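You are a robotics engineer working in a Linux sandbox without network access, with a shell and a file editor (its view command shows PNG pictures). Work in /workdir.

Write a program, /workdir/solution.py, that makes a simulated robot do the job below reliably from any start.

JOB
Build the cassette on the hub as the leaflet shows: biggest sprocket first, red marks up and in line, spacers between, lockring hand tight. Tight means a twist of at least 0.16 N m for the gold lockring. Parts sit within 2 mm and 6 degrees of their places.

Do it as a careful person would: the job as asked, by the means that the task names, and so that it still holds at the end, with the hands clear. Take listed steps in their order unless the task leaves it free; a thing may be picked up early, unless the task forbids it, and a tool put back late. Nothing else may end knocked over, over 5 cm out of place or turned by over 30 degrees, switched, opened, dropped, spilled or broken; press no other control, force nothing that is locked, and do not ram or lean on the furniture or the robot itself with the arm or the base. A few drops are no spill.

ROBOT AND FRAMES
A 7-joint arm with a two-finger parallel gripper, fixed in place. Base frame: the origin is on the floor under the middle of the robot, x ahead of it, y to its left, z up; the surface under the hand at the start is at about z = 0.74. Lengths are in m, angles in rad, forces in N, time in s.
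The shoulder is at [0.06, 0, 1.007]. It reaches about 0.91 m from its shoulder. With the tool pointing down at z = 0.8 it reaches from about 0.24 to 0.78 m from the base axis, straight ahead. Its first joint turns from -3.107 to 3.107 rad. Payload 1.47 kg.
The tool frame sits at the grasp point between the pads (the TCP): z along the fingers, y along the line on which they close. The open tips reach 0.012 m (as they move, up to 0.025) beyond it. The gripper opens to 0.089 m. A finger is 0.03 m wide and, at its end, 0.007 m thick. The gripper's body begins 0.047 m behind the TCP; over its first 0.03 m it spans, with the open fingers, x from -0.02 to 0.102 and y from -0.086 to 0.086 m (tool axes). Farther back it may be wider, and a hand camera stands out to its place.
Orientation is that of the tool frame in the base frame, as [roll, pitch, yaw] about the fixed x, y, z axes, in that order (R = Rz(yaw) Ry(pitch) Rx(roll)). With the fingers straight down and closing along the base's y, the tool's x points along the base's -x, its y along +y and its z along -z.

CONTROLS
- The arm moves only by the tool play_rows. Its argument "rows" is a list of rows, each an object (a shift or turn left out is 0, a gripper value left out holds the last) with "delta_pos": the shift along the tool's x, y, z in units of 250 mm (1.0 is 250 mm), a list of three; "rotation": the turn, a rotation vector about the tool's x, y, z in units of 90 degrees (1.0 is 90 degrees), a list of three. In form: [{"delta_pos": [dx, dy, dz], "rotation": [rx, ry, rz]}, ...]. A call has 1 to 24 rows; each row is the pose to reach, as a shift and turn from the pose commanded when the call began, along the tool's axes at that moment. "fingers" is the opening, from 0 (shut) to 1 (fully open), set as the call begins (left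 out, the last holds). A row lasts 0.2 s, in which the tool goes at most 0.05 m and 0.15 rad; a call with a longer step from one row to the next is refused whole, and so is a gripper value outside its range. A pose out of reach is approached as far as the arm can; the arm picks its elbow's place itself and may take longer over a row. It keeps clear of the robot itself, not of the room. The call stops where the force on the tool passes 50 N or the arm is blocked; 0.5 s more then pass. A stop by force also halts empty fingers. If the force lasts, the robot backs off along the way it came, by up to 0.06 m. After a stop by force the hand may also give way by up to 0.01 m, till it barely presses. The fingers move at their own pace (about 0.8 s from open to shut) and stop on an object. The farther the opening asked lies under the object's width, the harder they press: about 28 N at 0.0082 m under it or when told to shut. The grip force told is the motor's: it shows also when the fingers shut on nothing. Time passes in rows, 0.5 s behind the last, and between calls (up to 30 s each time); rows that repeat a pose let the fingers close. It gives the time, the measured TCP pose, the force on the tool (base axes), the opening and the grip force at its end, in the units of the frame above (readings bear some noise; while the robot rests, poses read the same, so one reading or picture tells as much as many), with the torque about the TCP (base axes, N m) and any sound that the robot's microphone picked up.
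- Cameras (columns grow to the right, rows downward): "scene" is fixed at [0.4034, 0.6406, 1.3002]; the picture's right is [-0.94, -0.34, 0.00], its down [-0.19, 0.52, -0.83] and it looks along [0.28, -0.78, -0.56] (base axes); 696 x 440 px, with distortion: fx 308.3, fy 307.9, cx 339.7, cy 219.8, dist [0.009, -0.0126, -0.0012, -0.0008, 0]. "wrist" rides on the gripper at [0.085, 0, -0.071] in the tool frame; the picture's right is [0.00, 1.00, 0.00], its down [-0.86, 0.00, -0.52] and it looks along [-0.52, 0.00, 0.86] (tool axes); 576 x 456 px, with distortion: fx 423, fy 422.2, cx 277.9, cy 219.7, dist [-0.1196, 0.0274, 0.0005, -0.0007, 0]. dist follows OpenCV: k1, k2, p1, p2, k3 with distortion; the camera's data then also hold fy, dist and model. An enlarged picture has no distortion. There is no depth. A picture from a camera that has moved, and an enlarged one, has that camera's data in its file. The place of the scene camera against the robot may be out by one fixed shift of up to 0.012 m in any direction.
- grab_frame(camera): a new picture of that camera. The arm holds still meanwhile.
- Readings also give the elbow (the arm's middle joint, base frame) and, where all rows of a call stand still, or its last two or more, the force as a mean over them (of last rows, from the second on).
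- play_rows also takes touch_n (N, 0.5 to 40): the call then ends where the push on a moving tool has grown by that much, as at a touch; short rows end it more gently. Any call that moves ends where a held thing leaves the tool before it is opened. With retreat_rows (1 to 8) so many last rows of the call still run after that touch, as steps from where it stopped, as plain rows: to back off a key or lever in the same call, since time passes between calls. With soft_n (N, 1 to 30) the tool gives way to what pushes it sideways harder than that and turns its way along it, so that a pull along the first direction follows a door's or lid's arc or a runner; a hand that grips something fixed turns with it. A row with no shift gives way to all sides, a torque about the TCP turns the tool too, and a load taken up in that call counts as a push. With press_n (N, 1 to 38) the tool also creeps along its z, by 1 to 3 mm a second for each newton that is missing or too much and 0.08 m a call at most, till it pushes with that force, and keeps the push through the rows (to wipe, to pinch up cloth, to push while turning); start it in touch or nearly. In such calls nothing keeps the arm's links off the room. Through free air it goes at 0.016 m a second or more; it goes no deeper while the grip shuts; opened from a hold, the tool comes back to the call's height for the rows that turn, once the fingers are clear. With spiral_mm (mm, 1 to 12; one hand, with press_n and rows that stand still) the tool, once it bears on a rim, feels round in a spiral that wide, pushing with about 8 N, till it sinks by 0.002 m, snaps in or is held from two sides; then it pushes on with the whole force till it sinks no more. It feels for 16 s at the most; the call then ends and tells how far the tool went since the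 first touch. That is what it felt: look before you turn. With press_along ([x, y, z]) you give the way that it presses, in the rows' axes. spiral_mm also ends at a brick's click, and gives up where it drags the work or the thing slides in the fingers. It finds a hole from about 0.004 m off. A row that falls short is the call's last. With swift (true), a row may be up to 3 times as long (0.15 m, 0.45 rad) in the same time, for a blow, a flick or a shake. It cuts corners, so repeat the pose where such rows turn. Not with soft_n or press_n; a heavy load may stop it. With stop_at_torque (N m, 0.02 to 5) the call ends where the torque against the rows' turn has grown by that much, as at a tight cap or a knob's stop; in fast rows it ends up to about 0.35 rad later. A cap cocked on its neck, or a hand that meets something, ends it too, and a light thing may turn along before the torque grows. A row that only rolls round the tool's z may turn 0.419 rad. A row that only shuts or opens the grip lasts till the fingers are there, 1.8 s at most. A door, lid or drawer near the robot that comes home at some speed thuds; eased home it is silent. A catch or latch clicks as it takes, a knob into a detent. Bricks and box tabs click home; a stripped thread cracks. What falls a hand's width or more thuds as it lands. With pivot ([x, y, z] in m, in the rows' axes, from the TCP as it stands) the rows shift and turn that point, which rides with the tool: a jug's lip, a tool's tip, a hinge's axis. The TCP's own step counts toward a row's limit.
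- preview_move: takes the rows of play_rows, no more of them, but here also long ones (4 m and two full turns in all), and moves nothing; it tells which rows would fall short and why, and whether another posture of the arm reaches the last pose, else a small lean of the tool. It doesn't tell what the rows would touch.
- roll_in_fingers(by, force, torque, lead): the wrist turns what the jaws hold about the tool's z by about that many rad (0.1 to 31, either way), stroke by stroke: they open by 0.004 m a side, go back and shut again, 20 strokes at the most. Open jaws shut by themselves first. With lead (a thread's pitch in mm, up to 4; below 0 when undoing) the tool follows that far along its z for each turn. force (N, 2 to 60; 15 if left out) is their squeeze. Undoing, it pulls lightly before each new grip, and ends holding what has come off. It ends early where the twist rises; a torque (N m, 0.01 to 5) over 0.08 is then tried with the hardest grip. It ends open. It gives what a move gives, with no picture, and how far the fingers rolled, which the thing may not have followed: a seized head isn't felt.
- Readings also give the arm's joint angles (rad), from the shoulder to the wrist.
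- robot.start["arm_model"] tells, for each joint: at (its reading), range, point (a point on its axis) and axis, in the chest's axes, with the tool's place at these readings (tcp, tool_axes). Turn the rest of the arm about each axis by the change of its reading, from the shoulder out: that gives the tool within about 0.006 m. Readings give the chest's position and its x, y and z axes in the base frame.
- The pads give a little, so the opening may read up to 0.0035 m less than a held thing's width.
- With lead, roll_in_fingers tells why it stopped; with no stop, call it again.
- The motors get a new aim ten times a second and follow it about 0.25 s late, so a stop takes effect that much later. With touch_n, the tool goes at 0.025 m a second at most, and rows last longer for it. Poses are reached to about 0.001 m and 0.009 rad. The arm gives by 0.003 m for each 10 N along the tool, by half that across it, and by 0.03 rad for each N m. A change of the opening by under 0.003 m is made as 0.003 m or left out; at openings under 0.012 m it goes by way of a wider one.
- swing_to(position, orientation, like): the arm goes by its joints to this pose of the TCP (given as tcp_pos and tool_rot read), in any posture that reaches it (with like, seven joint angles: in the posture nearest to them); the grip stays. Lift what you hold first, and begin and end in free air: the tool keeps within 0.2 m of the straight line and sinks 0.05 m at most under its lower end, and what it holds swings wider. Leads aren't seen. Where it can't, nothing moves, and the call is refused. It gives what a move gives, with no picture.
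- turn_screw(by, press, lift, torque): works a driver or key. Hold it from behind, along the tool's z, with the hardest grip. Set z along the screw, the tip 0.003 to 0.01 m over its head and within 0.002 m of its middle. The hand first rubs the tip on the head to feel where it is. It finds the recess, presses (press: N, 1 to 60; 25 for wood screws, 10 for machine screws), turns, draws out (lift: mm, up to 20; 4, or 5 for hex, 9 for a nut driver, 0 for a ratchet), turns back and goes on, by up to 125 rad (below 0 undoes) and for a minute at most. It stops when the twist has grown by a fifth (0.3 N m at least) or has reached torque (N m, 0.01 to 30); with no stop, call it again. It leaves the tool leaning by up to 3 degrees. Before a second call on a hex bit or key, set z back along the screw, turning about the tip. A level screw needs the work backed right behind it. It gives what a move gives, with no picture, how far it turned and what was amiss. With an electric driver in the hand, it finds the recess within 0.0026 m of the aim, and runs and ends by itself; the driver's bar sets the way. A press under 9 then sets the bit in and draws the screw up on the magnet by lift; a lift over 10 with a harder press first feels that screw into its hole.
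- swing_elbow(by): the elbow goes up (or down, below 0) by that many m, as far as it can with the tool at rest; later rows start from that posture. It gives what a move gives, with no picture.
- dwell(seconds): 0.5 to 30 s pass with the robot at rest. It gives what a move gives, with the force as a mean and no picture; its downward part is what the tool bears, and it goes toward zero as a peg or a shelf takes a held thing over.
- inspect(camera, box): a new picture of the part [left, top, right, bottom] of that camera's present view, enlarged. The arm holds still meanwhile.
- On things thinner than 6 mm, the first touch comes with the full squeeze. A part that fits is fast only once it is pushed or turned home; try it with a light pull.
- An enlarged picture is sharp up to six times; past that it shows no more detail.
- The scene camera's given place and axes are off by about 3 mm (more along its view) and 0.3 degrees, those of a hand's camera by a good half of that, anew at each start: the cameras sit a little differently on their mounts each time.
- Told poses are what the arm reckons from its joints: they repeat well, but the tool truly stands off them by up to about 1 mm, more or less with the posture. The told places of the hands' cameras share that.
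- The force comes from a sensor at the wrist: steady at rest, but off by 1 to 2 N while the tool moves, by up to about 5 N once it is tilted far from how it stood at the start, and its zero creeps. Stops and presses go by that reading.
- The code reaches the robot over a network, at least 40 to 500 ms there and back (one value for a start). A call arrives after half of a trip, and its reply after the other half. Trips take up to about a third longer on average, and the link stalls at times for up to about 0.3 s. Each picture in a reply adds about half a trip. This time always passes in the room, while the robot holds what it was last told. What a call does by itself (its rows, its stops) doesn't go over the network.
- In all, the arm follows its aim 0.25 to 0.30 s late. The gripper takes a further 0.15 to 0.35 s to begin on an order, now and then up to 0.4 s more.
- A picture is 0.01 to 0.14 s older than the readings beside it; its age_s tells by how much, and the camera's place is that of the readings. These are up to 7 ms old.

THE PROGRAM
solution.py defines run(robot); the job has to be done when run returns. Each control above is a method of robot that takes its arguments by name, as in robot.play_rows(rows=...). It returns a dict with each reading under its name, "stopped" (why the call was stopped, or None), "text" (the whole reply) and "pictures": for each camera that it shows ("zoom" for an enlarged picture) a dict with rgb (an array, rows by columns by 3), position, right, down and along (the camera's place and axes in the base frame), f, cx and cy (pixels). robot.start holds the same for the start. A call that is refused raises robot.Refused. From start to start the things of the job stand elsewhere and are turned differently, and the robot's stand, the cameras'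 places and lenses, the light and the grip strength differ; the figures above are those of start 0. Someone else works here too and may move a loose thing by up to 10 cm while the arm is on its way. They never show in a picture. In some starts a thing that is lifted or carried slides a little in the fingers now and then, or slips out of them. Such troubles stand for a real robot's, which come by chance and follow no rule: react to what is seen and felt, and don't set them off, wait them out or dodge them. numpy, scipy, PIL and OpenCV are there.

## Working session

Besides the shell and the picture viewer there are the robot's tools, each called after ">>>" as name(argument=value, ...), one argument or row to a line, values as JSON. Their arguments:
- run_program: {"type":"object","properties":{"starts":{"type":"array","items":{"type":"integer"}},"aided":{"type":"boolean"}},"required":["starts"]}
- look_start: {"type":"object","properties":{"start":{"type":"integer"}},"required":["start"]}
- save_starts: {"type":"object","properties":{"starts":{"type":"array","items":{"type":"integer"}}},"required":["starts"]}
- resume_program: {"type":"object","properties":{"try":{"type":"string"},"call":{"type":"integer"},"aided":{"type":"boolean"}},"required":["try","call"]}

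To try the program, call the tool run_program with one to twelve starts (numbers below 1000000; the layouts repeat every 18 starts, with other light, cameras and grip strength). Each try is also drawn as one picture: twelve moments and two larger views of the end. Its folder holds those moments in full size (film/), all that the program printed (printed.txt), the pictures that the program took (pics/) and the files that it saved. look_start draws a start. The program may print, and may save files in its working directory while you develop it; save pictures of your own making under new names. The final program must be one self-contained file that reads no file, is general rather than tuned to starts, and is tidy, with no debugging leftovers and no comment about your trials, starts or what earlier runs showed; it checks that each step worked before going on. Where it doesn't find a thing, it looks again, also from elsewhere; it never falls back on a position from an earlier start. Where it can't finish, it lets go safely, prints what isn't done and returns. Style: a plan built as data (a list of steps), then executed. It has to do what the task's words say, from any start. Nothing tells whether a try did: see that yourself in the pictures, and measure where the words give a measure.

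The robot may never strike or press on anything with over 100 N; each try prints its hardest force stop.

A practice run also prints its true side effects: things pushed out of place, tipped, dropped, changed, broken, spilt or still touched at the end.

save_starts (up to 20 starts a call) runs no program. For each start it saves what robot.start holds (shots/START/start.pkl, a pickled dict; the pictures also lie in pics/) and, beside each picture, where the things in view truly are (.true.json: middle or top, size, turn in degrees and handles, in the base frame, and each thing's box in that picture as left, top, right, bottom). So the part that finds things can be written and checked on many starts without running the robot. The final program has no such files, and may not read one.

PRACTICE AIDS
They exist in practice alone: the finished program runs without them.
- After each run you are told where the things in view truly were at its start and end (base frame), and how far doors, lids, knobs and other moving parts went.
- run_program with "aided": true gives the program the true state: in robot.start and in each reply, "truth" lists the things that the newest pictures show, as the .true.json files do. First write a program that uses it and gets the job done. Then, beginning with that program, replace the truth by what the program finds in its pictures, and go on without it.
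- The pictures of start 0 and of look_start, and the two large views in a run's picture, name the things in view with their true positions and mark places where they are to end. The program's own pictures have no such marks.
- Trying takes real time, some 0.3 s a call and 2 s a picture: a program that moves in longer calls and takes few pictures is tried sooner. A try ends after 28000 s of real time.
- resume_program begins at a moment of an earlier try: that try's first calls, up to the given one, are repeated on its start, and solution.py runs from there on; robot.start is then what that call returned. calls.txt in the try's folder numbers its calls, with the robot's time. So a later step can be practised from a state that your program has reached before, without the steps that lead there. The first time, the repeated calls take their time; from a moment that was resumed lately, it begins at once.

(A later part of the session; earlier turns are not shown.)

>>> resume_program(
  try="016_start3",
  call=107,
)

```text
start 3: the program ran to its end; ended at 181 s after 12 calls; force stops 0; side effects: cs cog is still touched; cs cog is still touched; picture: runs/019_start3/film.png
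truly, at the start (base frame, m): twenty-one tooth sprocket middle [0.366, 0.298, 0.777], turned -61.0 degrees; blue spacer middle [0.595, 0.083, 0.771], turned -44.0 degrees; nineteen tooth sprocket middle [0.444, 0.215, 0.777], turned -59.0 degrees; blue spacer middle [0.642, 0.039, 0.771], turned -44.0 degrees; seventeen tooth sprocket middle [0.515, 0.142, 0.777], turned -23.0 degrees; blue spacer middle [0.688, -0.006, 0.771], turned -44.0 degrees; sixteen tooth sprocket middle [0.444, 0.379, 0.777], turned -73.0 degrees; blue spacer middle [0.64, 0.129, 0.771], turned -44.0 degrees; fifteen tooth sprocket middle [0.508, 0.302, 0.777], turned -38.0 degrees; blue spacer middle [0.686, 0.085, 0.771], turned -44.0 degrees; fourteen tooth sprocket middle [0.576, 0.226, 0.777], turned -29.0 degrees; blue spacer middle [0.732, 0.041, 0.771], turned -44.0 degrees; thirteen tooth sprocket middle [0.515, 0.44, 0.777], turned -66.0 degrees; blue spacer middle [0.684, 0.175, 0.771], turned -44.0 degrees; twelve tooth sprocket middle [0.578, 0.367, 0.777], turned -76.0 degrees; blue spacer middle [0.73, 0.131, 0.771], turned -44.0 degrees
truly, at the end (base frame, m): twenty-one tooth sprocket middle [0.772, 0.221, 0.825], turned -45.0 degrees; blue spacer middle [0.595, 0.083, 0.771], turned -44.0 degrees; nineteen tooth sprocket middle [0.772, 0.221, 0.831], turned -44.0 degrees; blue spacer middle [0.642, 0.039, 0.771], turned -44.0 degrees; seventeen tooth sprocket middle [0.772, 0.221, 0.84], turned -45.0 degrees; blue spacer middle [0.688, -0.006, 0.771], turned -44.0 degrees; sixteen tooth sprocket middle [0.444, 0.379, 0.777], turned -73.0 degrees; blue spacer middle [0.64, 0.129, 0.771], turned -44.0 degrees; fifteen tooth sprocket middle [0.508, 0.302, 0.777],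 turned -38.0 degrees; blue spacer middle [0.686, 0.085, 0.771], turned -44.0 degrees; fourteen tooth sprocket middle [0.576, 0.226, 0.777], turned -29.0 degrees; blue spacer middle [0.732, 0.041, 0.771], turned -44.0 degrees; thirteen tooth sprocket middle [0.515, 0.44, 0.777], turned -66.0 degrees; blue spacer middle [0.772, 0.22, 0.833], turned -68.0 degrees; twelve tooth sprocket middle [0.578, 0.367, 0.777], turned -76.0 degrees; eleven tooth sprocket middle [0.639, 0.295, 0.777], turned -60.0 degrees
```

```bash
cd /workdir; grep -v "mean force" $(ls -d runs/* | tail -1)/log.txt
```

```text
press 4  h -5.1 [-0.4 -0.1] yaw -0.1 [-2.6 -0.2  4.4] [0.06 0.13 0.03] 164.7 None
press 4 yaw 1 h -5.2 [-0.5  0.1] yaw 0.7 [-2.2  0.1  3.2] [ 0.08  0.1  -0.05] 166.3 None
press 4 yaw 1 h -13.2 [-0.6  0.3] yaw 1.8 [-3.3  0.7  0.5] [ 0.01  0.03 -0.06] 167.9 None
press 4 yaw -3 h -18.0 [-0.3  0.2] yaw -1.1 [-3.8  0.6  1.8] [0.02 0.08 0.  ] 169.4 None
press 4 yaw -1 h -19.2 [-0.2  0.3] yaw -1.9 [-4.8  0.1  3.7] [0.   0.07 0.09] 171.0 None
press 4 yaw 2 h -19.3 [0.  0.3] yaw -0.1 [-5.2  0.5  3.5] [-0.05  0.09 -0.01] 172.6 None
press 4 xy (-1, 0) h -19.3 [-0.2  0.2] yaw -0.1 [-1.1  1.8  3.8] [-0.05  0.05 -0.01] 174.2 None
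press 4 xy (2, 0) h -19.4 [0.  0.3] yaw -0.1 [-5.3  0.3  3.5] [-0.05  0.07  0.01] 175.8 None
press 4 xy (-1, 1) h -19.4 [0.  0.4] yaw -0.1 [-5.1 -0.9  3.3] [-0.07  0.09  0.01] 177.3 None
press 4 xy (0, -2) h -19.4 [0.  0.3] yaw -0.1 [-2.9  1.7  3.2] [-0.04  0.06 -0.01] 178.9 None
press 4 xy (0, 1) h -19.4 [0.  0.3] yaw -0.1 [-2.8  0.5  3.1] [-0.05  0.05  0.  ] 180.5 None
```

```bash
cd /workdir/my; cat build.sh; wc -l src/*; cat src/a_geometry.py src/dbg.py src/b_shapes.py
```

```text
#!/bin/bash
cd /workdir/my/src; cat a_geometry.py dbg.py b_shapes.py c_vision.py d_arm.py e_job.py $@ > /workdir/solution.py; python3 -m py_compile /workdir/solution.py && echo built
  138 src/a_geometry.py
  152 src/b_shapes.py
  239 src/c_vision.py
  121 src/d_arm.py
   14 src/dbg.py
  291 src/e_job.py
   31 src/x1.py
   17 src/x2.py
 1003 total
"""Builds the cassette on the hub: sprockets from big to small, spacers between, then the lockring."""
from dataclasses import dataclass

import cv2
import numpy as np
from scipy.spatial.transform import Rotation

MM = 0.001
UP = np.array([0.0, 0.0, 1.0])

SHOULDER = np.array([0.06, 0.0, 1.007])
LONGEST_STRETCH = 0.63
WRIST_LIMIT = 2.6
TRAVEL_HEIGHT = 0.912
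CAMERA_PLACE = np.array([0.0849, 0.0002, -0.0707])
CAMERA_AXES = np.array([[0.0, 1.0, 0.0], [-0.856, 0.0, -0.517], [-0.517, 0.0, 0.856]])

BENCH_HEIGHT = 0.739
BOARD_HEIGHT = 0.748
CHAIN_PITCH = 12.7 * MM
SPACER_RADII = (17.5 * MM, 20.9 * MM)
SPACER_THICKNESS = 2.36 * MM
LOCKRING_RADII = (11.7 * MM, 20.0 * MM)
FLANGE_RADIUS = 29 * MM
FLANGE_DEPTH = 35.2 * MM
THREAD_PITCH = 1.06 * MM


# ---------------------------------------------------------------- geometry

def wrap(angle):
    return (angle + np.pi) % (2 * np.pi) - np.pi


def unit(v):
    return v / np.maximum(np.linalg.norm(v, axis=-1, keepdims=True), 1e-12)


def turn_z(angle):
    return Rotation.from_euler("z", angle).as_matrix()


def turn_y(angle):
    return Rotation.from_euler("y", angle).as_matrix()


def pointing_down(heading, lean=0.0):
    """Tool axes with the fingers down, their tips leaning toward the camera's side."""
    return turn_z(heading) @ turn_y(lean) @ np.diag([-1.0, 1.0, -1.0])


def azimuth(point):
    return np.arctan2(point[1] - SHOULDER[1], point[0] - SHOULDER[0])


def wrist_angle(point, heading):
    """About what the last joint reads with the tool pointing down at this point."""
    return wrap(azimuth(point) - heading - np.pi)


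def heading_for(point, wrist):
    return azimuth(point) - wrist - np.pi


def stretch(tool):
    """How far from the shoulder the wrist's centre has to be for this tool pose."""
    along = tool.R[:, 2]
    flange = tool.p - 0.247 * along - SHOULDER
    return float(np.linalg.norm(flange - 0.076 * unit(flange - (flange @ along) * along)))


def strain(tool):
    """Zero for a tool pose that the arm reaches with ease; grows quickly beyond that."""
    wrist = wrist_angle(tool.p, tool.heading)
    return 2000 * max(stretch(tool) - LONGEST_STRETCH, 0) + 200 * max(abs(wrist) - WRIST_LIMIT, 0)


def level_distance(a, b):
    return float(np.linalg.norm(a[:2] - b[:2]))


def ring_points(radius, z=0.0, count=36):
    angles = np.linspace(0, 2 * np.pi, count, endpoint=False)
    return np.c_[radius * np.cos(angles), radius * np.sin(angles), np.full(count, z)]


class Pose:
    """A rigid placement: position p and axes R."""

    def __init__(self, p=(0.0, 0.0, 0.0), R=None):
        self.p = np.array(p, float)
        self.R = np.eye(3) if R is None else np.array(R, float)

    def __matmul__(self, other):
        return Pose(self.p + self.R @ other.p, self.R @ other.R)

    def inverse(self):
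        return Pose(-self.R.T @ self.p, self.R.T)

    def apply(self, points):
        return points @ self.R.T + self.p

    def nudged(self, step):
        """Shifted by step[:3] and turned about its own origin by the rotation vector step[3:]."""
        return Pose(self.p + step[:3], Rotation.from_rotvec(step[3:]).as_matrix() @ self.R)

    def offset_from(self, other):
        return np.r_[self.p - other.p, Rotation.from_matrix(self.R @ other.R.T).as_rotvec()]

    def raised(self, height):
        return Pose(self.p + height * UP, self.R)

    def at_height(self, z):
        return self.raised(z - self.p[2])

    def spun(self, angle):
        return Pose(self.p, self.R @ turn_z(angle))

    @property
    def yaw(self):
        return np.arctan2(self.R[1, 0], self.R[0, 0])

    @property
    def heading(self):
        """The yaw of a tool that points down."""
        return wrap(self.yaw + np.pi)

    @property
    def lean(self):
        """The lean of a tool that points down."""
        return np.arcsin(self.R[2, 0])

    @property
    def tilt(self):
        return np.arccos(np.clip(self.R[2, 2], -1.0, 1.0))


NOMINAL_MOUNT = Pose(CAMERA_PLACE, unit(CAMERA_AXES).T)


import pickle  # DBG
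np.set_printoptions(suppress=True, precision=2, linewidth=200)  # DBG
LOG = open("log.txt", "w")  # DBG
def log(*a): print(*a, file=LOG, flush=True)  # DBG
def fmt(P): return f"{P.p*1000} yaw {np.degrees(P.yaw):.1f} tilt {np.degrees(P.R[:2,2])}"  # DBG
def dbg_note(s):  # DBG
    known = ('clock','tcp_pos','tool_rot','force:','torque','gripper_width','grasp_force','joint angles','elbow','joints allow','chest')  # DBG
    ex = [x for x in s.reply['text'].split('\n') if not x.startswith(known)]  # DBG
    if ex and s.reply is not s.robot.start: log('   note:', [x[:200] for x in ex])  # DBG
def show(s, tag):  # DBG
    l = s.reply  # DBG
    log(' ', tag, 't', l['clock'], 'p', s.tool.p*1000, 'err', s.tool.offset_from(s.aim)*1000, 'F', l['force'], 'T', l['torque'], 'w', l['gripper_width'], 'g', l['grasp_force'], 'q', np.array(l['joint angles'])[[2,6]])  # DBG


# ---------------------------------------------------------------- shapes of the parts

class Outline:
    """Edge samples of a thing in its own frame.

    `faces` is, for an edge that shows from one side only, the direction of that side, else zero.
    """

    def __init__(self, points, tangents, faces=None):
        self.points, self.tangents = points, tangents
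        self.faces = np.zeros_like(points) if faces is None else faces

    def __add__(self, other):
        return Outline(np.vstack([self.points, other.points]), np.vstack([self.tangents, other.tangents]),
                       np.vstack([self.faces, other.faces]))

    def seen_from(self, side):
        """The same edges, showing only to eyes on their right (side 1) or left (side -1)."""
        return Outline(self.points, self.tangents, side * np.cross(self.tangents, UP))

    def lowered(self, depth):
        return Outline(self.points - depth * UP, self.tangents, self.faces)

    def in_view(self, view, pose):
        """The edge samples that the view can show, with their pixels and edge normals there."""
        points = pose.apply(self.points)
        pixels = view.project(points)
        along = unit(view.project(points + 1e-5 * self.tangents @ pose.R.T) - pixels)
        facing = ((self.faces @ pose.R.T) * unit(view.camera.p - points)).sum(axis=1)
        keep = view.contains(pixels) & ((facing > 0.05) | ~self.faces.any(axis=1))
        return self.points[keep], pixels[keep], np.c_[along[:, 1], -along[:, 0]][keep]


def path_outline(corners, spacing):
    """Evenly spaced samples along a polyline."""
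    steps = np.diff(corners, axis=0)
    ends = np.cumsum(np.linalg.norm(steps, axis=1))
    count = max(int(round(ends[-1] / spacing)), 1)
    at = (np.arange(count) + 0.5) * ends[-1] / count
    index = np.searchsorted(ends, at)
    tangents = unit(steps[index])
    return Outline(corners[index + 1] - tangents * (ends[index] - at)[:, None], tangents)


def polar_outline(angles, radii, z, spacing):
    return path_outline(np.c_[radii * np.cos(angles), radii * np.sin(angles), np.full(len(angles), z)], spacing)


def circle_outline(radius, z=0.0, spacing=0.8 * MM):
    return polar_outline(np.linspace(0, 2 * np.pi, 181), radius, z, spacing)


def spline_outline(inner, outer, half_width, marked_half_width, z=0.0):
    """Nine splines: at the inner radius around every 40 degrees, widest at the red mark."""
    degrees = np.arange(0.0, 360.1, 0.2)
    off_middle = abs((degrees + 20) % 40 - 20)
    limit = np.where(abs(wrap(np.radians(degrees))) < np.radians(20), marked_half_width, half_width)
    return polar_outline(np.radians(degrees), np.where(off_middle < limit, inner, outer), z, 0.55 * MM)


def finger_outline():
    """Straight silhouette edges of the fully open fingers, in the tool frame."""
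    lines = [((-11, 44.4, 11.0), (12, 44.4, 11.0)), ((-14.5, 44.4, 7), (-14.5, 44.4, -16)),
             ((16, 47.5, 9.3), (16, 50.5, 9.3)), ((16, 51.1, 8), (16, 51.1, -2)),
             ((16, 51.9, -7), (16, 51.9, -18))]
    pieces = [path_outline(np.array(line) * [1, side, 1] * MM, 0.7 * MM) for line in lines for side in (-1, 1)]
    return sum(pieces[1:], pieces[0])


def tip_reach(opening):
    """How far the finger tips stand beyond the TCP at this opening."""
    return np.sqrt((54.7 * MM) ** 2 - (opening / 2 - 9.4 * MM) ** 2) - 30.5 * MM


def hand_points(opening):
    """Points on the underside of the fingers, their links and the camera, in the tool frame."""
    finger = [(0, 0), (0, 7), (10, 7), (20, 7.5), (30, 8), (40, 18), (50, 32), (59, 41), (90, 41), (15, 0), (30, 0)]
    points = [(x * MM, side * (opening / 2 + out * MM), tip_reach(opening) - up * MM)
              for up, out in finger for x in (-15, -7, 0, 7, 15) for side in (-1, 1)]
    body = [(x, -47) for x in (-20, 20, 40, 60, 80, 102)] + [(102, -70), (102, -95), (-40, -80), (-45, -120)]
    return np.array(points + [(x * MM, y * MM, z * MM) for x, z in body for y in range(-60, 61, 10)])


def clearance(points, posts):
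    """The least distance from the points to upright posts, given as rows of x, y, top height and radius."""
    aside = np.linalg.norm(points[:, None, :2] - posts[:, :2], axis=2) - posts[:, 3]
    return float(np.maximum(aside, points[:, None, 2] - posts[:, 2]).min())


@dataclass(frozen=True, eq=False)
class Part:
    """A kind of part. Its origin is the middle of its top face; x points to its red mark, if any."""

    name: str
    outline: Outline        # all its edges, for measuring
    template: Outline       # its plainest edges, for searching
    least_score: float      # how well the template has to match
    waits_at: float         # height of its top as it is laid out
    thickness: float = 0.0
    width: float = 0.0      # what the gripper reads on it
    bite: float = 0.0       # how far the finger tips reach below its top
    teeth: int = 0

    def grip(self, top, heading, lean):
        """The tool pose that holds the part, whose top has this middle. A leaning hand grips by its low corner."""
        axes = pointing_down(heading, lean)
        corner = np.array([-min(lean * 20 * MM, 8 * MM), 0.0, tip_reach(self.width)])
        return Pose(top - self.bite * UP - axes @ corner, axes)


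def sprocket(teeth):
    pitch_radius = CHAIN_PITCH / 2 / np.sin(np.pi / teeth)
    angles = np.linspace(0, 2 * np.pi, 100 * teeth + 1)
    phase = abs((angles * teeth / (2 * np.pi) + 0.5) % 1 - 0.5)
    height = np.interp(phase, [0, 0.062, 0.11, 0.158, 0.2, 0.24, 0.3, 0.39, 0.5],
                       [2.0, 1.97, 1.18, 0.09, -1.09, -2.01, -2.92, -3.62, -3.86]) * MM
    rim = polar_outline(angles, pitch_radius + height, 0.0, 1.0 * MM)
    bore = spline_outline(16.26 * MM, 17.45 * MM, 8.1, 13.3)
    return Part(f"{teeth}-tooth sprocket", rim + bore, rim, 0.66, 0.7765, thickness=1.8 * MM,
                width=2 * pitch_radius + 1.7 * MM, bite=3.0 * MM, teeth=teeth)


def spacer():
    inner, outer = (circle_outline(r) for r in SPACER_RADII)
    walls = inner.lowered(SPACER_THICKNESS).seen_from(-1) + outer.lowered(SPACER_THICKNESS).seen_from(1)
    return Part("spacer", inner + outer + walls, inner + outer, 0.66, 0.771, thickness=SPACER_THICKNESS,
                width=41.3 * MM, bite=2.6 * MM)


def lockring():
    inner, outer = LOCKRING_RADII
    chamfer = 0.65 * MM
    edges = (circle_outline(inner, -chamfer) + circle_outline(inner + chamfer)
             + circle_outline(outer, -chamfer) + circle_outline(outer - chamfer))
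    return Part("lockring", edges, circle_outline(inner + 0.2 * MM) + circle_outline(outer), 0.7, 0.7595,
                thickness=12 * MM, width=39.1 * MM, bite=4.5 * MM)


def hub():
    """Its origin is the middle of the freehub's rim; the axle stands out above it."""
    edges = (circle_outline(5 * MM, 12 * MM) + circle_outline(7.5 * MM, 8 * MM) + circle_outline(8.5 * MM, 7 * MM)
             + circle_outline(15.07 * MM) + spline_outline(15.52 * MM, 16.32 * MM, 12.5, 17.4)
             + spline_outline(16.02 * MM, 17.25 * MM, 9.8, 14.8, -0.9 * MM))
    template = (circle_outline(5 * MM, 12 * MM, 0.4 * MM) + circle_outline(8.5 * MM, 7 * MM, 0.7 * MM)
                + circle_outline(15.1 * MM, 0.0, 1.2 * MM) + circle_outline(FLANGE_RADIUS, -FLANGE_DEPTH, 1.5 * MM))
    return Part("hub", edges, template, 0.42, 0.857)


SPROCKETS = [sprocket(teeth) for teeth in (21, 19, 17, 16, 15, 14, 13, 12, 11)]
SPACER, LOCKRING, HUB = spacer(), lockring(), hub()
```

```bash
cd /workdir/my; cat src/c_vision.py
```

```text
# ---------------------------------------------------------------- seeing

def sample(image, pixels):
    """Bilinear values of an image at an array of (column, row) places of shape (m, n, 2)."""
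    pixels = pixels.astype(np.float32)
    return cv2.remap(image, pixels[..., 0], pixels[..., 1], cv2.INTER_LINEAR, borderMode=cv2.BORDER_REPLICATE)


def edge_directions(image):
    """Doubled-angle edge directions: of about unit length on edges and zero elsewhere."""
    gx, gy = (cv2.Sobel(image, cv2.CV_32F, *order) / 8 for order in ((1, 0), (0, 1)))
    weight = 1 / ((gx * gx + gy * gy).sum(axis=2) + 25)
    return np.dstack([(gx * gx - gy * gy).sum(axis=2) * weight, 2 * (gx * gy).sum(axis=2) * weight])


class View:
    """A hand-camera picture, placed in the base frame through the calibrated mount."""

    def __init__(self, picture, mount):
        self.rgb = picture["rgb"]
        axes = np.array([picture["right"], picture["down"], picture["along"]], float).T
        told = Pose(picture["position"], Rotation.from_matrix(axes).as_matrix())
        self.tool = told @ NOMINAL_MOUNT.inverse()
        self.camera = self.tool @ mount
        self.focal = np.array([picture["f"], picture.get("fy", picture["f"])], float)
        self.centre = np.array([picture["cx"], picture["cy"]], float)
        self.dist = np.array(picture.get("dist", np.zeros(5)), float)
        self.size = np.array(self.rgb.shape[1::-1])
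        self._smooth, self._directions = {}, {}

    def project(self, points):
        local = (points - self.camera.p) @ self.camera.R
        xy = local[..., :2] / np.maximum(local[..., 2:], 1e-3)
        k1, k2, p1, p2, k3 = self.dist
        x, y = xy[..., 0], xy[..., 1]
        r2 = np.minimum(x * x + y * y, 1.5)
        gain = 1 + r2 * (k1 + r2 * (k2 + r2 * k3))
        xy = np.stack([x * gain + 2 * p1 * x * y + p2 * (r2 + 2 * x * x),
                       y * gain + 2 * p2 * x * y + p1 * (r2 + 2 * y * y)], axis=-1)
        return xy * self.focal + self.centre

    def contains(self, pixels, margin=2):
        return ((pixels >= margin) & (pixels <= self.size - 1 - margin)).all(axis=-1)

    def pixels_per_metre(self, point):
        return self.focal[0] / max((point - self.camera.p) @ self.camera.R[:, 2], 0.02)

    def middle_at(self, z):
        """Where the camera's axis meets the level plane at height z."""
        along = self.camera.R[:, 2]
        return self.camera.p + along * (z - self.camera.p[2]) / along[2]

    def smooth(self, sigma):
        """The picture blurred, on a scale that evens out contrast between dark and bright."""
        sigma = round(sigma, 1)
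        if sigma not in self._smooth:
            self._smooth[sigma] = cv2.GaussianBlur(np.sqrt(self.rgb.astype(np.float32) + 20) * 20, (0, 0), sigma)
        return self._smooth[sigma]

    def agreement(self, outline, pose, sigma=1.2):
        """How well the picture's edges run along an outline: up to 1."""
        if sigma not in self._directions:
            self._directions[sigma] = edge_directions(self.smooth(sigma) * max(sigma, 1.0))
        _, pixels, normals = outline.in_view(self, pose)
        if len(pixels) < 20:
            return 0.0
        doubled = np.c_[normals[:, 0] ** 2 - normals[:, 1] ** 2, 2 * normals[:, 0] * normals[:, 1]]
        return float((sample(self._directions[sigma], pixels[None])[0] * doubled).sum(axis=1).mean())

    def colours(self, points):
        """Shares of red, green and blue at base-frame points, as three rows."""
        rgb = sample(self.rgb, self.project(points)[None])[0].astype(float) + 5
        return (rgb / rgb.sum(axis=1, keepdims=True)).T

    def redness(self, points):
        red, green, blue = self.colours(points)
        return red - 2 * green + blue


class EdgeMap:
    """A view's edges as they would lie on level planes around a place, for template search."""

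    CELL = 1.0 * MM

    def __init__(self, view, middle, half_span):
        self.view = view
        self.middle = np.array(middle[:2], float)
        self.steps = np.arange(-half_span, half_span, self.CELL)
        self._fields = {}

    def field(self, z):
        key = round(z / MM)
        if key not in self._fields:
            x, y = np.meshgrid(self.middle[0] + self.steps, self.middle[1] + self.steps)
            pixels = self.view.project(np.dstack([x, y, np.full_like(x, z)]))
            blur = max(0.5 * self.CELL * self.view.pixels_per_metre(np.r_[self.middle, z]), 0.5)
            flat = cv2.GaussianBlur(sample(self.view.smooth(blur), pixels), (0, 0), 0.7)
            self._fields[key] = edge_directions(flat) * self.view.contains(pixels)[..., None]
        return self._fields[key]

    def match(self, outline, z, yaw):
        """For each cell, how well the outline fits with its origin there."""
        points = outline.points @ turn_z(yaw).T
        doubled = 2 * (np.arctan2(outline.tangents[:, 1], outline.tangents[:, 0]) + yaw) + np.pi
        votes = np.c_[np.cos(doubled), np.sin(doubled)] / len(points)
        half = int(abs(points[:, :2]).max() / self.CELL) + 2
        cells = np.round(points[:, :2] / self.CELL).astype(int) + half
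        levels = np.round(points[:, 2] / (3 * MM))
        total = 0.0
        for level in np.unique(levels):
            on = levels == level
            kernel = np.zeros((2 * half + 1, 2 * half + 1, 2), np.float32)
            np.add.at(kernel, (cells[on, 1], cells[on, 0]), votes[on])
            field = cv2.copyMakeBorder(self.field(z + points[on, 2].mean()), *[half] * 4, cv2.BORDER_CONSTANT)
            total = total + cv2.matchTemplate(field, kernel, cv2.TM_CCORR)
        return total

    def detect(self, part, z):
        """(score, pose) of all that looks like the part, lying level with its top at height z."""
        yaws = np.arange(8) * np.pi / 4 / part.teeth if part.teeth else [0.0]
        scores = np.array([self.match(part.template, z, yaw) for yaw in yaws])
        best, found = scores.max(axis=0), []
        for _ in range(24):
            row, column = np.unravel_index(best.argmax(), best.shape)
            if best[row, column] < part.least_score:
                break
            pose = Pose([*(self.middle + self.steps[[column, row]]), z], turn_z(yaws[scores[:, row, column].argmax()]))
            if has_colour_of(part, self.view, pose):
                found.append((float(best[row, column]), turned_to_mark(part, self.view, pose)[0]))
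            cv2.circle(best, (int(column), int(row)), 12, 0.0, -1)
        return found


def has_colour_of(part, view, pose):
    """Spacers are blue, the lockring is golden and the hub stands on a blue plate."""
    if part is SPACER:
        red, _, blue = view.colours(pose.apply(ring_points(np.mean(SPACER_RADII))))
        return np.median(blue - red) > 0.05
    if part is LOCKRING:
        return np.median(view.redness(pose.apply(ring_points(np.mean(LOCKRING_RADII))))) < -0.055
    if part is HUB:
        red, _, blue = view.colours(pose.at_height(BENCH_HEIGHT + 5 * MM).apply(ring_points(35 * MM)))
        return np.mean(blue - red > 0.04) > 0.3
    return True


def turned_to_mark(part, view, pose):
    """The pose spun so that x points to the red mark, and whether that mark shows clearly."""
    if part is HUB:
        turns = np.radians(np.arange(0, 360, 4))
        mark = np.c_[np.full(6, 16.2), np.zeros(6), np.linspace(-30, -8, 6)] * MM
    elif part.teeth:
        turns = np.arange(part.teeth) * 2 * np.pi / part.teeth
        mark = np.c_[np.linspace(17.2, min(20.5, part.width / MM / 2 - 4.6), 6), np.zeros((6, 2))] * MM
    else:
        return pose, True
    red = np.array([view.redness(pose.spun(turn).apply(mark)).mean() for turn in turns])
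    if part is HUB:
        red *= [pose.spun(turn).R[:, 0] @ (view.camera.p - pose.p) > 16 * MM for turn in turns]
        red = (np.roll(red, 2) + np.roll(red, 1) + red + np.roll(red, -1) + np.roll(red, -2)) / 5
    return pose.spun(turns[red.argmax()]), red.max() - np.median(red) > 0.08


def nearest_edges(view, pixels, normals, reach):
    """For each pixel, the signed distance along its normal to the best edge, and that edge's strength."""
    step = max(0.5, reach / 12)
    offsets = np.arange(-np.ceil(reach / step) - 2, np.ceil(reach / step) + 3) * step
    profile = sample(view.smooth(max(0.8, reach / 5)), pixels[:, None] + offsets[:, None] * normals[:, None])
    slope = np.linalg.norm(profile[:, 2:] - profile[:, :-2], axis=2) / (2 * step) * max(1.0, reach / 4)
    before, middle, after = slope[:, :-2], slope[:, 1:-1], slope[:, 2:]
    offsets = offsets[2:-2]
    merit = np.sqrt(middle) * np.exp(-(offsets / reach) ** 2) * ((middle >= before) & (middle >= after))
    at = np.arange(len(pixels)), merit.argmax(axis=1)
    bend = np.minimum(before[at] - 2 * middle[at] + after[at], -1e-6)
    distance = offsets[at[1]] + step * np.clip((before[at] - after[at]) / (2 * bend), -0.5, 0.5)
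    return distance, np.where(merit[at] > 0, middle[at], 0.0)


def fit_outline(views, outline, start, leeway, reaches=(1.0, 0.7, 0.5, 0.35, 0.25, 0.25), prior=None):
    """Pull a pose onto the pictures' edges; returns it with the share of its outline that matches.

    leeway is the expected spread about the prior (three shifts, three turns); reaches are in mm.
    """
    pose, prior, share = start, prior or start, 0.0
    stiffness = np.diag(1 / np.asarray(leeway, float) ** 2)
    for reach in reaches:
        matches = []
        for view in views:
            points, pixels, normals = outline.in_view(view, pose)
            if len(points) < 20:
                return pose, 0.0
            scale = view.pixels_per_metre(pose.p)
            window = max(reach * MM * scale, 1.5)
            distance, strength = nearest_edges(view, pixels, normals, window)
            matches.append((view, points, pixels + distance[:, None] * normals, normals,
                            np.clip((strength - 1.5) / 2.5, 0, 1), window, scale))
        for _ in range(4):
            hessian, gradient, shares = stiffness.copy(), stiffness @ prior.offset_from(pose), []
            for view, points, edges, normals, trust, window, scale in matches:
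                world = pose.apply(points)
                pixels = view.project(world)
                error = ((edges - pixels) * normals).sum(axis=1)
                by_shift = np.stack([((view.project(world + 1e-5 * axis) - pixels) * normals).sum(axis=1) / 1e-5
                                     for axis in np.eye(3)], axis=1)
                jacobian = np.c_[by_shift, np.cross(world - pose.p, by_shift)]
                weight = trust / (1 + (error / (0.3 * window)) ** 2) ** 2 / window ** 2
                hessian += jacobian.T @ (jacobian * weight[:, None])
                gradient += jacobian.T @ (error * weight)
                shares.append(np.mean(trust * (abs(error) < max(0.13 * MM * scale, 0.7))))
            pose, share = pose.nudged(np.linalg.solve(hessian, gradient)), float(np.mean(shares))
    return pose, share


def measure(view, part, guess, tilt_leeway=0.002, shifts=((0, 0, 0),)):
    """The best fit of a part near a guess, started at each of the shifts (mm), and its matching share."""
    spin = 0.05 if part.teeth or part is HUB else 1e-4
    leeway = [3 * MM] * 3 + [tilt_leeway] * 2 + [spin]
    fits = [fit_outline([view], part.outline, Pose(guess.p + np.array(shift) * MM, guess.R), leeway,
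                        reaches=reaches, prior=guess)
            for shift in shifts for reaches in ((0.7, 0.5, 0.35, 0.25, 0.25), (2, 1.5, 1, 0.7, 0.5, 0.35, 0.25, 0.25))]
    return max(fits, key=lambda fit: fit[1])


def along_sight(view, point, distances):
    """Shifts (mm) along the line of sight to a point: where one picture leaves the most doubt."""
    return [distance * unit(point - view.camera.p) for distance in distances]


def calibrate_mount(pictures):
    """The camera's true mount, from where the fully open fingers show; and how well they match."""
    views = [View(picture, NOMINAL_MOUNT) for picture in pictures]
    for view in views:
        view.camera = NOMINAL_MOUNT
    fits = [fit_outline(views, finger_outline(), Pose(depth * MM * NOMINAL_MOUNT.R[:, 2]), [3 * MM] * 3 + [0.003] * 3,
                        reaches=(3, 2, 1.2, 0.8, 0.5, 0.4, 0.4), prior=Pose()) for depth in (-6, -3, 0, 3, 6)]
    fingers, share = max(fits, key=lambda fit: fit[1])
    return fingers.inverse() @ NOMINAL_MOUNT, share
```

```bash
cd /workdir/my; cat src/d_arm.py; cat src/e_job.py
```

```text
# ---------------------------------------------------------------- the arm

class Arm:
    """Moves the tool to poses in the base frame, keeping track of the pose last commanded."""

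    def __init__(self, robot):
        self.robot = robot
        self.mount = NOMINAL_MOUNT
        self.note(robot.start)
        self.aim = self.tool

    def note(self, reply):
        self.tool = Pose(reply["tcp_pos"], Rotation.from_euler("xyz", reply["tool_rot"]).as_matrix())
        self.force, self.torque = np.array(reply["force"]), np.array(reply["torque"])
        self.opening = reply["gripper_width"]
        self.stopped = reply.get("stopped")
        self.reply = reply  # DBG
        dbg_note(self)  # DBG

    def play(self, poses, **options):
        """Runs through the poses, one row each; returns whether the tool got to the last."""
        rows = []
        for pose in poses:
            step = self.aim.inverse() @ pose
            rows.append({"delta_pos": (step.p / 0.25).tolist(),
                         "rotation": (Rotation.from_matrix(step.R).as_rotvec() / (np.pi / 2)).tolist()})
        self.note(self.robot.play_rows(rows=rows, **options))
        miss = self.tool.offset_from(poses[-1])
        on_line = np.linalg.norm(miss[:2]) < 3 * MM and np.linalg.norm(miss[3:]) < 0.03
        arrived = on_line and abs(miss[2]) < 4 * MM and not self.stopped
        if arrived:
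            self.aim = poses[-1]
        elif on_line:
            self.aim = poses[-1].at_height(self.tool.p[2])
        else:
            self.aim = self.tool
        if not arrived: log("   not arrived", miss * 1000, self.stopped)  # DBG
        return arrived

    def follow(self, poses, settle=0, **options):
        poses = poses + poses[-1:] * settle
        return all(self.play(poses[i:i + 24], **options) for i in range(0, len(poses), 24))

    def move(self, *targets, step=0.04, settle=0, **options):
        """Goes straight to each target in turn."""
        poses, start = [], self.aim
        for target in targets:
            poses += straight_path(start, target, step)
            start = target
        return self.follow(poses, settle, **options)

    def travel(self, target):
        """Goes up to the travel height, across with the wrist inside its range, and down to the target."""
        start = self.aim.at_height(max(self.aim.p[2], TRAVEL_HEIGHT))
        end = target.at_height(max(target.p[2], TRAVEL_HEIGHT))
        poses, last = [], self.aim
        for corner in [start, *level_path(start, end), target]:
            poses += straight_path(last, corner, 0.045)
            last = corner
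        arrived = self.follow(poses, settle=2)
        if arrived:
            self.catch_up()
        return arrived

    def catch_up(self):
        """At rest in free air, corrects the commanded pose by what the readings' rounding can't explain."""
        miss = self.tool.offset_from(self.aim)
        rounding = np.array([0.7 * MM] * 3 + [0.007] * 3)
        self.aim = self.aim.nudged(np.where(abs(miss) > rounding, miss, 0.0))

    def swing(self, target):
        """Goes by the joints to a pose high in free air; returns whether it could."""
        posture = [azimuth(target.p), 0.1, 0.0, 1.8, 0.0, 1.2, wrist_angle(target.p, target.heading)]
        try:
            self.note(self.robot.swing_to(position=target.p.tolist(), like=[float(q) for q in posture],
                                          orientation=Rotation.from_matrix(target.R).as_euler("xyz").tolist()))
        except self.robot.Refused:
            return False
        arrived = np.linalg.norm(self.tool.p - target.p) < 3 * MM
        self.aim = target if arrived else self.tool
        return arrived

    def set_opening(self, opening):
        self.play([self.aim], fingers=float(np.clip((opening + 1 * MM) / 0.09, 0.0, 1.0)))

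    def picture(self):
        return self.robot.grab_frame(camera="wrist")["pictures"]["wrist"]

    def look(self):
        return View(self.picture(), self.mount)


def straight_path(start, end, step):
    way = end.offset_from(start)
    count = int(np.ceil(max(np.linalg.norm(way[:3]) / step, np.linalg.norm(way[3:]) / 0.14, 1e-6)))
    return [start.nudged(way * (i + 1) / count) for i in range(count)]


def level_path(start, end):
    """Tool poses along a line, with the wrist angle and the lean changing evenly."""
    first, last = (np.array([*pose.p, wrist_angle(pose.p, pose.heading), pose.lean]) for pose in (start, end))
    turn = abs(last - first)[3:].sum() + abs(wrap(azimuth(end.p) - azimuth(start.p)))
    count = int(np.ceil(max(np.linalg.norm(end.p - start.p) / 0.04, turn / 0.13, 1e-6)))
    return [Pose(at[:3], pointing_down(heading_for(at[:3], at[3]), at[4]))
            for at in np.linspace(first, last, count + 1)[1:]]


def viewpoint(angle, radius):
    """A tool pose from which the camera surveys the bench at this azimuth and distance from the shoulder."""
    reach = min(radius, 0.56)
    outward = turn_y(-np.arctan2(radius - reach, 0.35))
    place = SHOULDER + reach * turn_z(angle)[:, 0]
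    return Pose(place, turn_z(angle) @ outward @ pointing_down(-np.pi / 2, 0.26)).at_height(1.06)


def overhead(camera):
    """The tool pose that puts the camera at this place, looking straight down."""
    axes = pointing_down(heading_for(camera, 0.0), 0.54)
    return Pose(camera - axes @ CAMERA_PLACE, axes)


# ---------------------------------------------------------------- the job

class Setback(Exception):
    """An attempt went wrong; the step can be tried again."""


class Unfinished(Exception):
    """The job can't be finished."""


class Bench:
    """What has been seen where, and the search for what hasn't."""

    def __init__(self, arm):
        self.arm = arm
        self.seen = {part: [] for part in (HUB, *SPROCKETS, SPACER, LOCKRING)}

    def enter(self, part, score, pose):
        """Keeps the best sighting of each place."""
        if all(level_distance(pose.p, other.p) > 15 * MM or score > rival for rival, other in self.seen[part]):
            self.forget(part, pose)
            self.seen[part].append((score, pose))

    def forget(self, part, pose):
        self.seen[part] = [entry for entry in self.seen[part] if level_distance(pose.p, entry[1].p) > 15 * MM]

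    def search(self, wanted, near=None):
        """Surveys the bench until it has seen the wanted number of each part; returns the pictures."""
        arm, pictures = self.arm, []
        arm.move(arm.aim.at_height(max(arm.aim.p[2], 1.0)))
        spots = [(np.radians(angle), 0.43) for angle in range(-75, 106, 30)]
        spots += [(np.radians(angle), 0.68) for angle in range(-70, 91, 20)]
        while spots and any(len(self.seen[part]) < count for part, count in wanted.items()):
            known = [pose.p for entries in self.seen.values() for _, pose in entries]
            focus = near if near is not None else np.mean(known, axis=0) if known else arm.aim.p
            spot = min(spots, key=lambda s: level_distance(viewpoint(*s).p, focus))
            spots.remove(spot)
            if not arm.swing(viewpoint(*spot)):
                log('swing refused', spot)  # DBG
                continue
            pictures.append(arm.picture())
            view = View(pictures[-1], arm.mount)
            edges = EdgeMap(view, view.middle_at(BENCH_HEIGHT), 0.32)
            for part in wanted:
                for score, pose in edges.detect(part, part.waits_at):
                    self.enter(part, score, pose)
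            log('survey', np.degrees(spot[0]), spot[1], [len(v) for v in self.seen.values()])  # DBG
        return pictures

    def board_angle(self, place):
        """The direction of the rows of spacers around a place."""
        points = np.array([pose.p[:2] for _, pose in self.seen[SPACER]] + [place[:2]])
        steps = (points[:, None] - points[None]).reshape(-1, 2) @ [1, 1j]
        steps = steps[(abs(steps) > 50 * MM) & (abs(steps) < 78 * MM)]
        return np.angle(np.sum(unit(steps[:, None]) ** 4)) / 4 if len(steps) else None


class Job:
    def __init__(self, robot):
        self.arm = Arm(robot)
        self.bench = Bench(self.arm)
        self.hub = None
        self.rows = 0.0
        self.pegs = []
        self.stack = []

    # ---- finding

    def survey(self):
        arm = self.arm
        arm.set_opening(0.09)
        first = arm.picture()
        arm.mount = calibrate_mount([first])[0]
        pictures = self.bench.search({part: 8 if part is SPACER else 1 for part in self.bench.seen})
        arm.mount, share = calibrate_mount([first] + pictures[:5])
        log('mount', arm.mount.offset_from(NOMINAL_MOUNT) * 1000, share)  # DBG
        for part, entries in self.bench.seen.items(): log(part.name, [(round(s, 2), (p.p[:2] * 1000).round(), round(np.degrees(p.yaw))) for s, p in entries])  # DBG
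        self.pegs = [(part, pose.p) for part in (*SPROCKETS, SPACER) for _, pose in self.bench.seen[part]]
        if self.bench.seen[SPACER]:
            self.rows = self.bench.board_angle(self.bench.seen[SPACER][0][1].p) or 0.0

    def find_hub(self):
        arm = self.arm
        for _, guess in sorted(self.bench.seen[HUB], key=lambda entry: -entry[0]):
            for side in (0.0, 2.1, -2.1):
                if not arm.swing(overhead(guess.p + 0.055 * guess.spun(side).R[:, 0] + 0.19 * UP)):
                    continue
                view = arm.look()
                found = EdgeMap(view, guess.p, 0.07).detect(HUB, guess.p[2])
                log('hub candidates', [(s, fmt(p)) for s, p in found])  # DBG
                if not found:
                    break
                pose, _ = measure(view, HUB, found[0][1], shifts=along_sight(view, guess.p, (-4, 0, 4)))
                marked, clear = turned_to_mark(HUB, view, pose)
                pose, share = measure(view, HUB, marked)
                log('hub', fmt(marked), clear, fmt(pose), share, 'r', level_distance(pose.p, SHOULDER))  # DBG
                if clear and share > 0.4:
                    self.hub = Pose(pose.p, turn_z(pose.yaw))
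                    return
        raise Unfinished("the hub wasn't found")

    def obstacles(self, place):
        """The hub, its sprockets and the pegs, other than the one at this place, as upright posts."""
        x, y, rim = self.hub.p
        posts = [(x, y, rim + 12 * MM, 9 * MM), (x, y, rim, 21 * MM), (x, y, rim - FLANGE_DEPTH, FLANGE_RADIUS)]
        posts += [(x, y, rim + top, part.width / 2) for part, top in self.stack]
        for part, peg in self.pegs:
            if level_distance(peg, place) > 15 * MM:
                posts += [(*peg[:2], peg[2] + 8 * MM, 17 * MM), (*peg[:2], peg[2], 22 * MM)]
        return np.array(posts)

    def choose_grip(self, part, place):
        """The tool's heading at the part, its heading at the hub and its lean: in reach and clear of the rest."""
        hand, posts = hand_points(part.width + 11 * MM), self.obstacles(place.p)
        turns = np.radians(np.arange(0, 360, 10))
        if part is SPACER:
            headings = [self.rows + quarter * np.pi / 2 + slack for quarter in range(4) for slack in (0, -0.15, 0.15)]
        else:
            headings = place.yaw + turns

        def cost_at_hub(heading, lean):
            tool = part.grip(self.hub.p + 0.03 * UP, heading, lean)
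            return strain(tool) + 0.5 * abs(wrist_angle(tool.p, heading) + (0.0 if lean else np.pi / 2))

        options = []
        for lean in np.radians([0, 10, 16, 22, 27]):
            easiest = min(turns, key=lambda heading: cost_at_hub(heading, lean))
            for heading in headings:
                at_hub = heading - place.yaw + self.hub.yaw if part.teeth else easiest
                tool = part.grip(place.p, heading, lean)
                gap = clearance(tool.apply(hand), posts)
                cost = (strain(tool.at_height(TRAVEL_HEIGHT)) + cost_at_hub(at_hub, lean) + 8 * lean
                        + 0.2 * abs(wrist_angle(tool.p, heading) - wrist_angle(self.hub.p, at_hub))
                        + 3000 * max(8 * MM - gap, 0) + 100 * max(20 * MM - gap, 0))
                options.append((cost, heading, at_hub, lean, gap))
        best = min(options)
        log('  grip: cost %.1f wrists %.0f %.0f lean %.0f gap %.1f dist %.0f' % (best[0], np.degrees(wrist_angle(place.p, best[1])), np.degrees(wrist_angle(self.hub.p, best[2])), np.degrees(best[3]), best[4] * 1000, 1000 * level_distance(place.p, self.hub.p)))  # DBG
        return best[1:4]

    def approach(self, part):
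        """Brings the open hand over the part and measures where it lies."""
        arm, bench = self.arm, self.bench
        if not bench.seen[part]:
            bench.search({part: 1})
            if not bench.seen[part]:
                raise Unfinished(f"the {part.name} wasn't found")
        guess = min(bench.seen[part], key=lambda e: level_distance(e[1].p, self.hub.p) if part is SPACER else -e[0])[1]
        bench.forget(part, guess)
        arm.set_opening(part.width + 11 * MM)
        heading, _, lean = self.choose_grip(part, guess)
        arm.travel(part.grip(guess.p + 0.028 * UP, heading, lean))
        show(arm, 'above')  # DBG
        view = arm.look()
        found = EdgeMap(view, guess.p, 0.075).detect(part, guess.p[2])
        if not found:
            raise Setback(f"the {part.name} isn't where it was")
        score, pose = min(found, key=lambda entry: level_distance(entry[1].p, guess.p))
        pose, share = measure(view, part, pose, shifts=along_sight(view, pose.p, (-2, 2)))
        pose, clear = turned_to_mark(part, view, pose)
        log('  close', score, fmt(pose), share, clear, 'moved', (pose.p - guess.p) * 1000)  # DBG
        if share < 0.4 or not clear:
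            raise Setback(f"the {part.name} doesn't show clearly")
        return pose

    # ---- handling

    def grasp(self, part, place, heading, lean):
        """Takes the part by its rim; returns its pose in the tool frame."""
        arm = self.arm
        grip = part.grip(place.p, heading, lean)
        arm.move(grip.raised(0.012), step=0.015)
        landed = arm.move(grip, step=0.003, touch_n=3)
        show(arm, 'down')  # DBG
        if not landed and arm.tool.p[2] - grip.p[2] > 1.5 * MM:
            raise Setback(f"the fingers met something above the {part.name}")
        arm.set_opening(part.width - 12 * MM)
        show(arm, 'grip')  # DBG
        self.check_held(part)
        held = self.see_in_hand(arm.look(), part, arm.tool.inverse() @ place)
        arm.move(arm.aim.raised(0.014), step=0.004)
        return held

    def check_held(self, part):
        if abs(self.arm.opening - part.width) > 2.5 * MM:
            raise Setback(f"the {part.name} isn't in the hand")

    def see_in_hand(self, view, part, held):
        guess = view.tool @ held
        pose, share = measure(view, part, guess, tilt_leeway=0.02)
        log('  in hand', (view.tool.inverse() @ pose).p * 1000, 'was', held.p * 1000, fmt(pose), share)  # DBG
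        if share < 0.4:
            raise Setback(f"the {part.name} doesn't show in the hand")
        return view.tool.inverse() @ pose

    def tool_pose(self, held, height, heading):
        """The tool pose that holds a part level on the hub's axis, its top this high over the rim."""
        return Pose(self.hub.p + height * UP, turn_z(heading)) @ held.inverse()

    def see_hub(self, view):
        pose, share = measure(view, HUB, self.hub)
        log('  hub', fmt(pose), share, 'moved', (pose.p - self.hub.p) * 1000)  # DBG
        if share < 0.3:
            raise Setback("the hub isn't where it was")
        self.hub = Pose(pose.p, turn_z(pose.yaw))

    def sighting_pose(self, tool):
        """The tool shifted aside, so that the camera sees the hub just past the edge of a held part."""
        camera = tool.apply(CAMERA_PLACE)
        ray = tool.R @ np.array([-0.27, 0.0, 1.0])
        spot = camera + ray * (self.hub.p[2] - camera[2]) / ray[2]
        return Pose(tool.p + self.hub.p - spot, tool.R)

    def bring_over_hub(self, part, held, heading):
        """Carries the part to the hub and lines it up just over the rim; returns its pose in the tool and yaw."""
        arm = self.arm
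        yaw = self.hub.yaw if part.teeth else heading + (arm.aim @ held).yaw - arm.aim.heading
        over = self.tool_pose(held, part.thickness + 26 * MM, yaw)
        arm.travel(self.sighting_pose(over))
        show(arm, 'sight')  # DBG
        self.check_held(part)
        view = arm.look()
        self.see_hub(view)
        held = self.see_in_hand(view, part, held)
        yaw = self.hub.yaw if part.teeth else yaw
        arm.move(self.tool_pose(held, part.thickness + 26 * MM, yaw), self.tool_pose(held, part.thickness + 15 * MM, yaw), step=0.02, settle=2)
        show(arm, 'over')  # DBG
        self.check_held(part)
        held = self.see_in_hand(arm.look(), part, held)
        arm.move(self.tool_pose(held, part.thickness + 3 * MM, yaw), step=0.006, settle=1)
        show(arm, 'hover')  # DBG
        log('  off axis', ((arm.tool @ held).p - self.hub.p) * 1000)  # DBG
        return held, yaw

    def fetch(self, part):
        place = self.approach(part)
        heading, at_hub, lean = self.choose_grip(part, place)
        return self.bring_over_hub(part, self.grasp(part, place, heading, lean), at_hub)

    def put_on(self, part):
        arm = self.arm
        held, yaw = self.fetch(part)
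        seat = (self.stack[-1][1] if self.stack else -FLANGE_DEPTH) + part.thickness
        for _ in range(4):
            arrived = arm.move(self.tool_pose(held, seat - 1 * MM, yaw), step=0.002, touch_n=4)
            height = (arm.tool @ held).p[2] - self.hub.p[2]
            show(arm, f'insert {height * 1000:.1f} seat {seat * 1000:.1f}')  # DBG
            if arrived or arm.force[2] > 2.5:
                break
        if height > max(seat + 2.5 * MM, part.thickness - 2 * MM):
            log('  STUCK')  # DBG
        arm.set_opening(part.width + 6 * MM)
        above = arm.aim.at_height(self.hub.p[2] + 0.045)
        arm.move(above, self.sighting_pose(above), step=0.015, settle=2)
        arm.catch_up()
        view = arm.look()
        self.see_hub(view)
        heights = np.arange(seat - 4 * MM, 12 * MM, 0.25 * MM)
        scores = [view.agreement(part.outline, self.hub.raised(h)) for h in heights]
        log('  seated', heights[np.argmax(scores)] * 1000, 'expected', seat * 1000, 'score', max(scores), 'others', max([s for s, h in zip(scores, heights) if abs(h - heights[np.argmax(scores)]) > 2 * MM]))  # DBG
        self.stack.append((part, seat))

    def screw_on(self, part):
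        held, yaw = self.fetch(part)
        pickle.dump((self.hub.p, self.hub.R, held.p, held.R, yaw, self.arm.mount.p, self.arm.mount.R, self.arm.aim.p, self.arm.aim.R), open('state.pkl', 'wb'))  # DBG

    def withdraw(self):
        pass


def make_plan():
    plan = [("look over the bench", Job.survey, ()), ("find the hub", Job.find_hub, ())]
    for number, part in enumerate(SPROCKETS):
        if number:
            plan.append((f"put on spacer {number}", Job.put_on, (SPACER,)))
        plan.append((f"put on the {part.name}", Job.put_on, (part,)))
    return plan + [("screw the lockring tight", Job.screw_on, (LOCKRING,))]


def run(robot):
    job, plan = Job(robot), make_plan()
    for index, (title, action, arguments) in enumerate(plan):
        log('=====', title)  # DBG
        try:
            action(job, *arguments)
        except (Setback, Unfinished) as trouble:
            log('TROUBLE', trouble)  # DBG
            print(f"Stopped: {trouble}. Not done: {title}")
            return
    job.withdraw()
```

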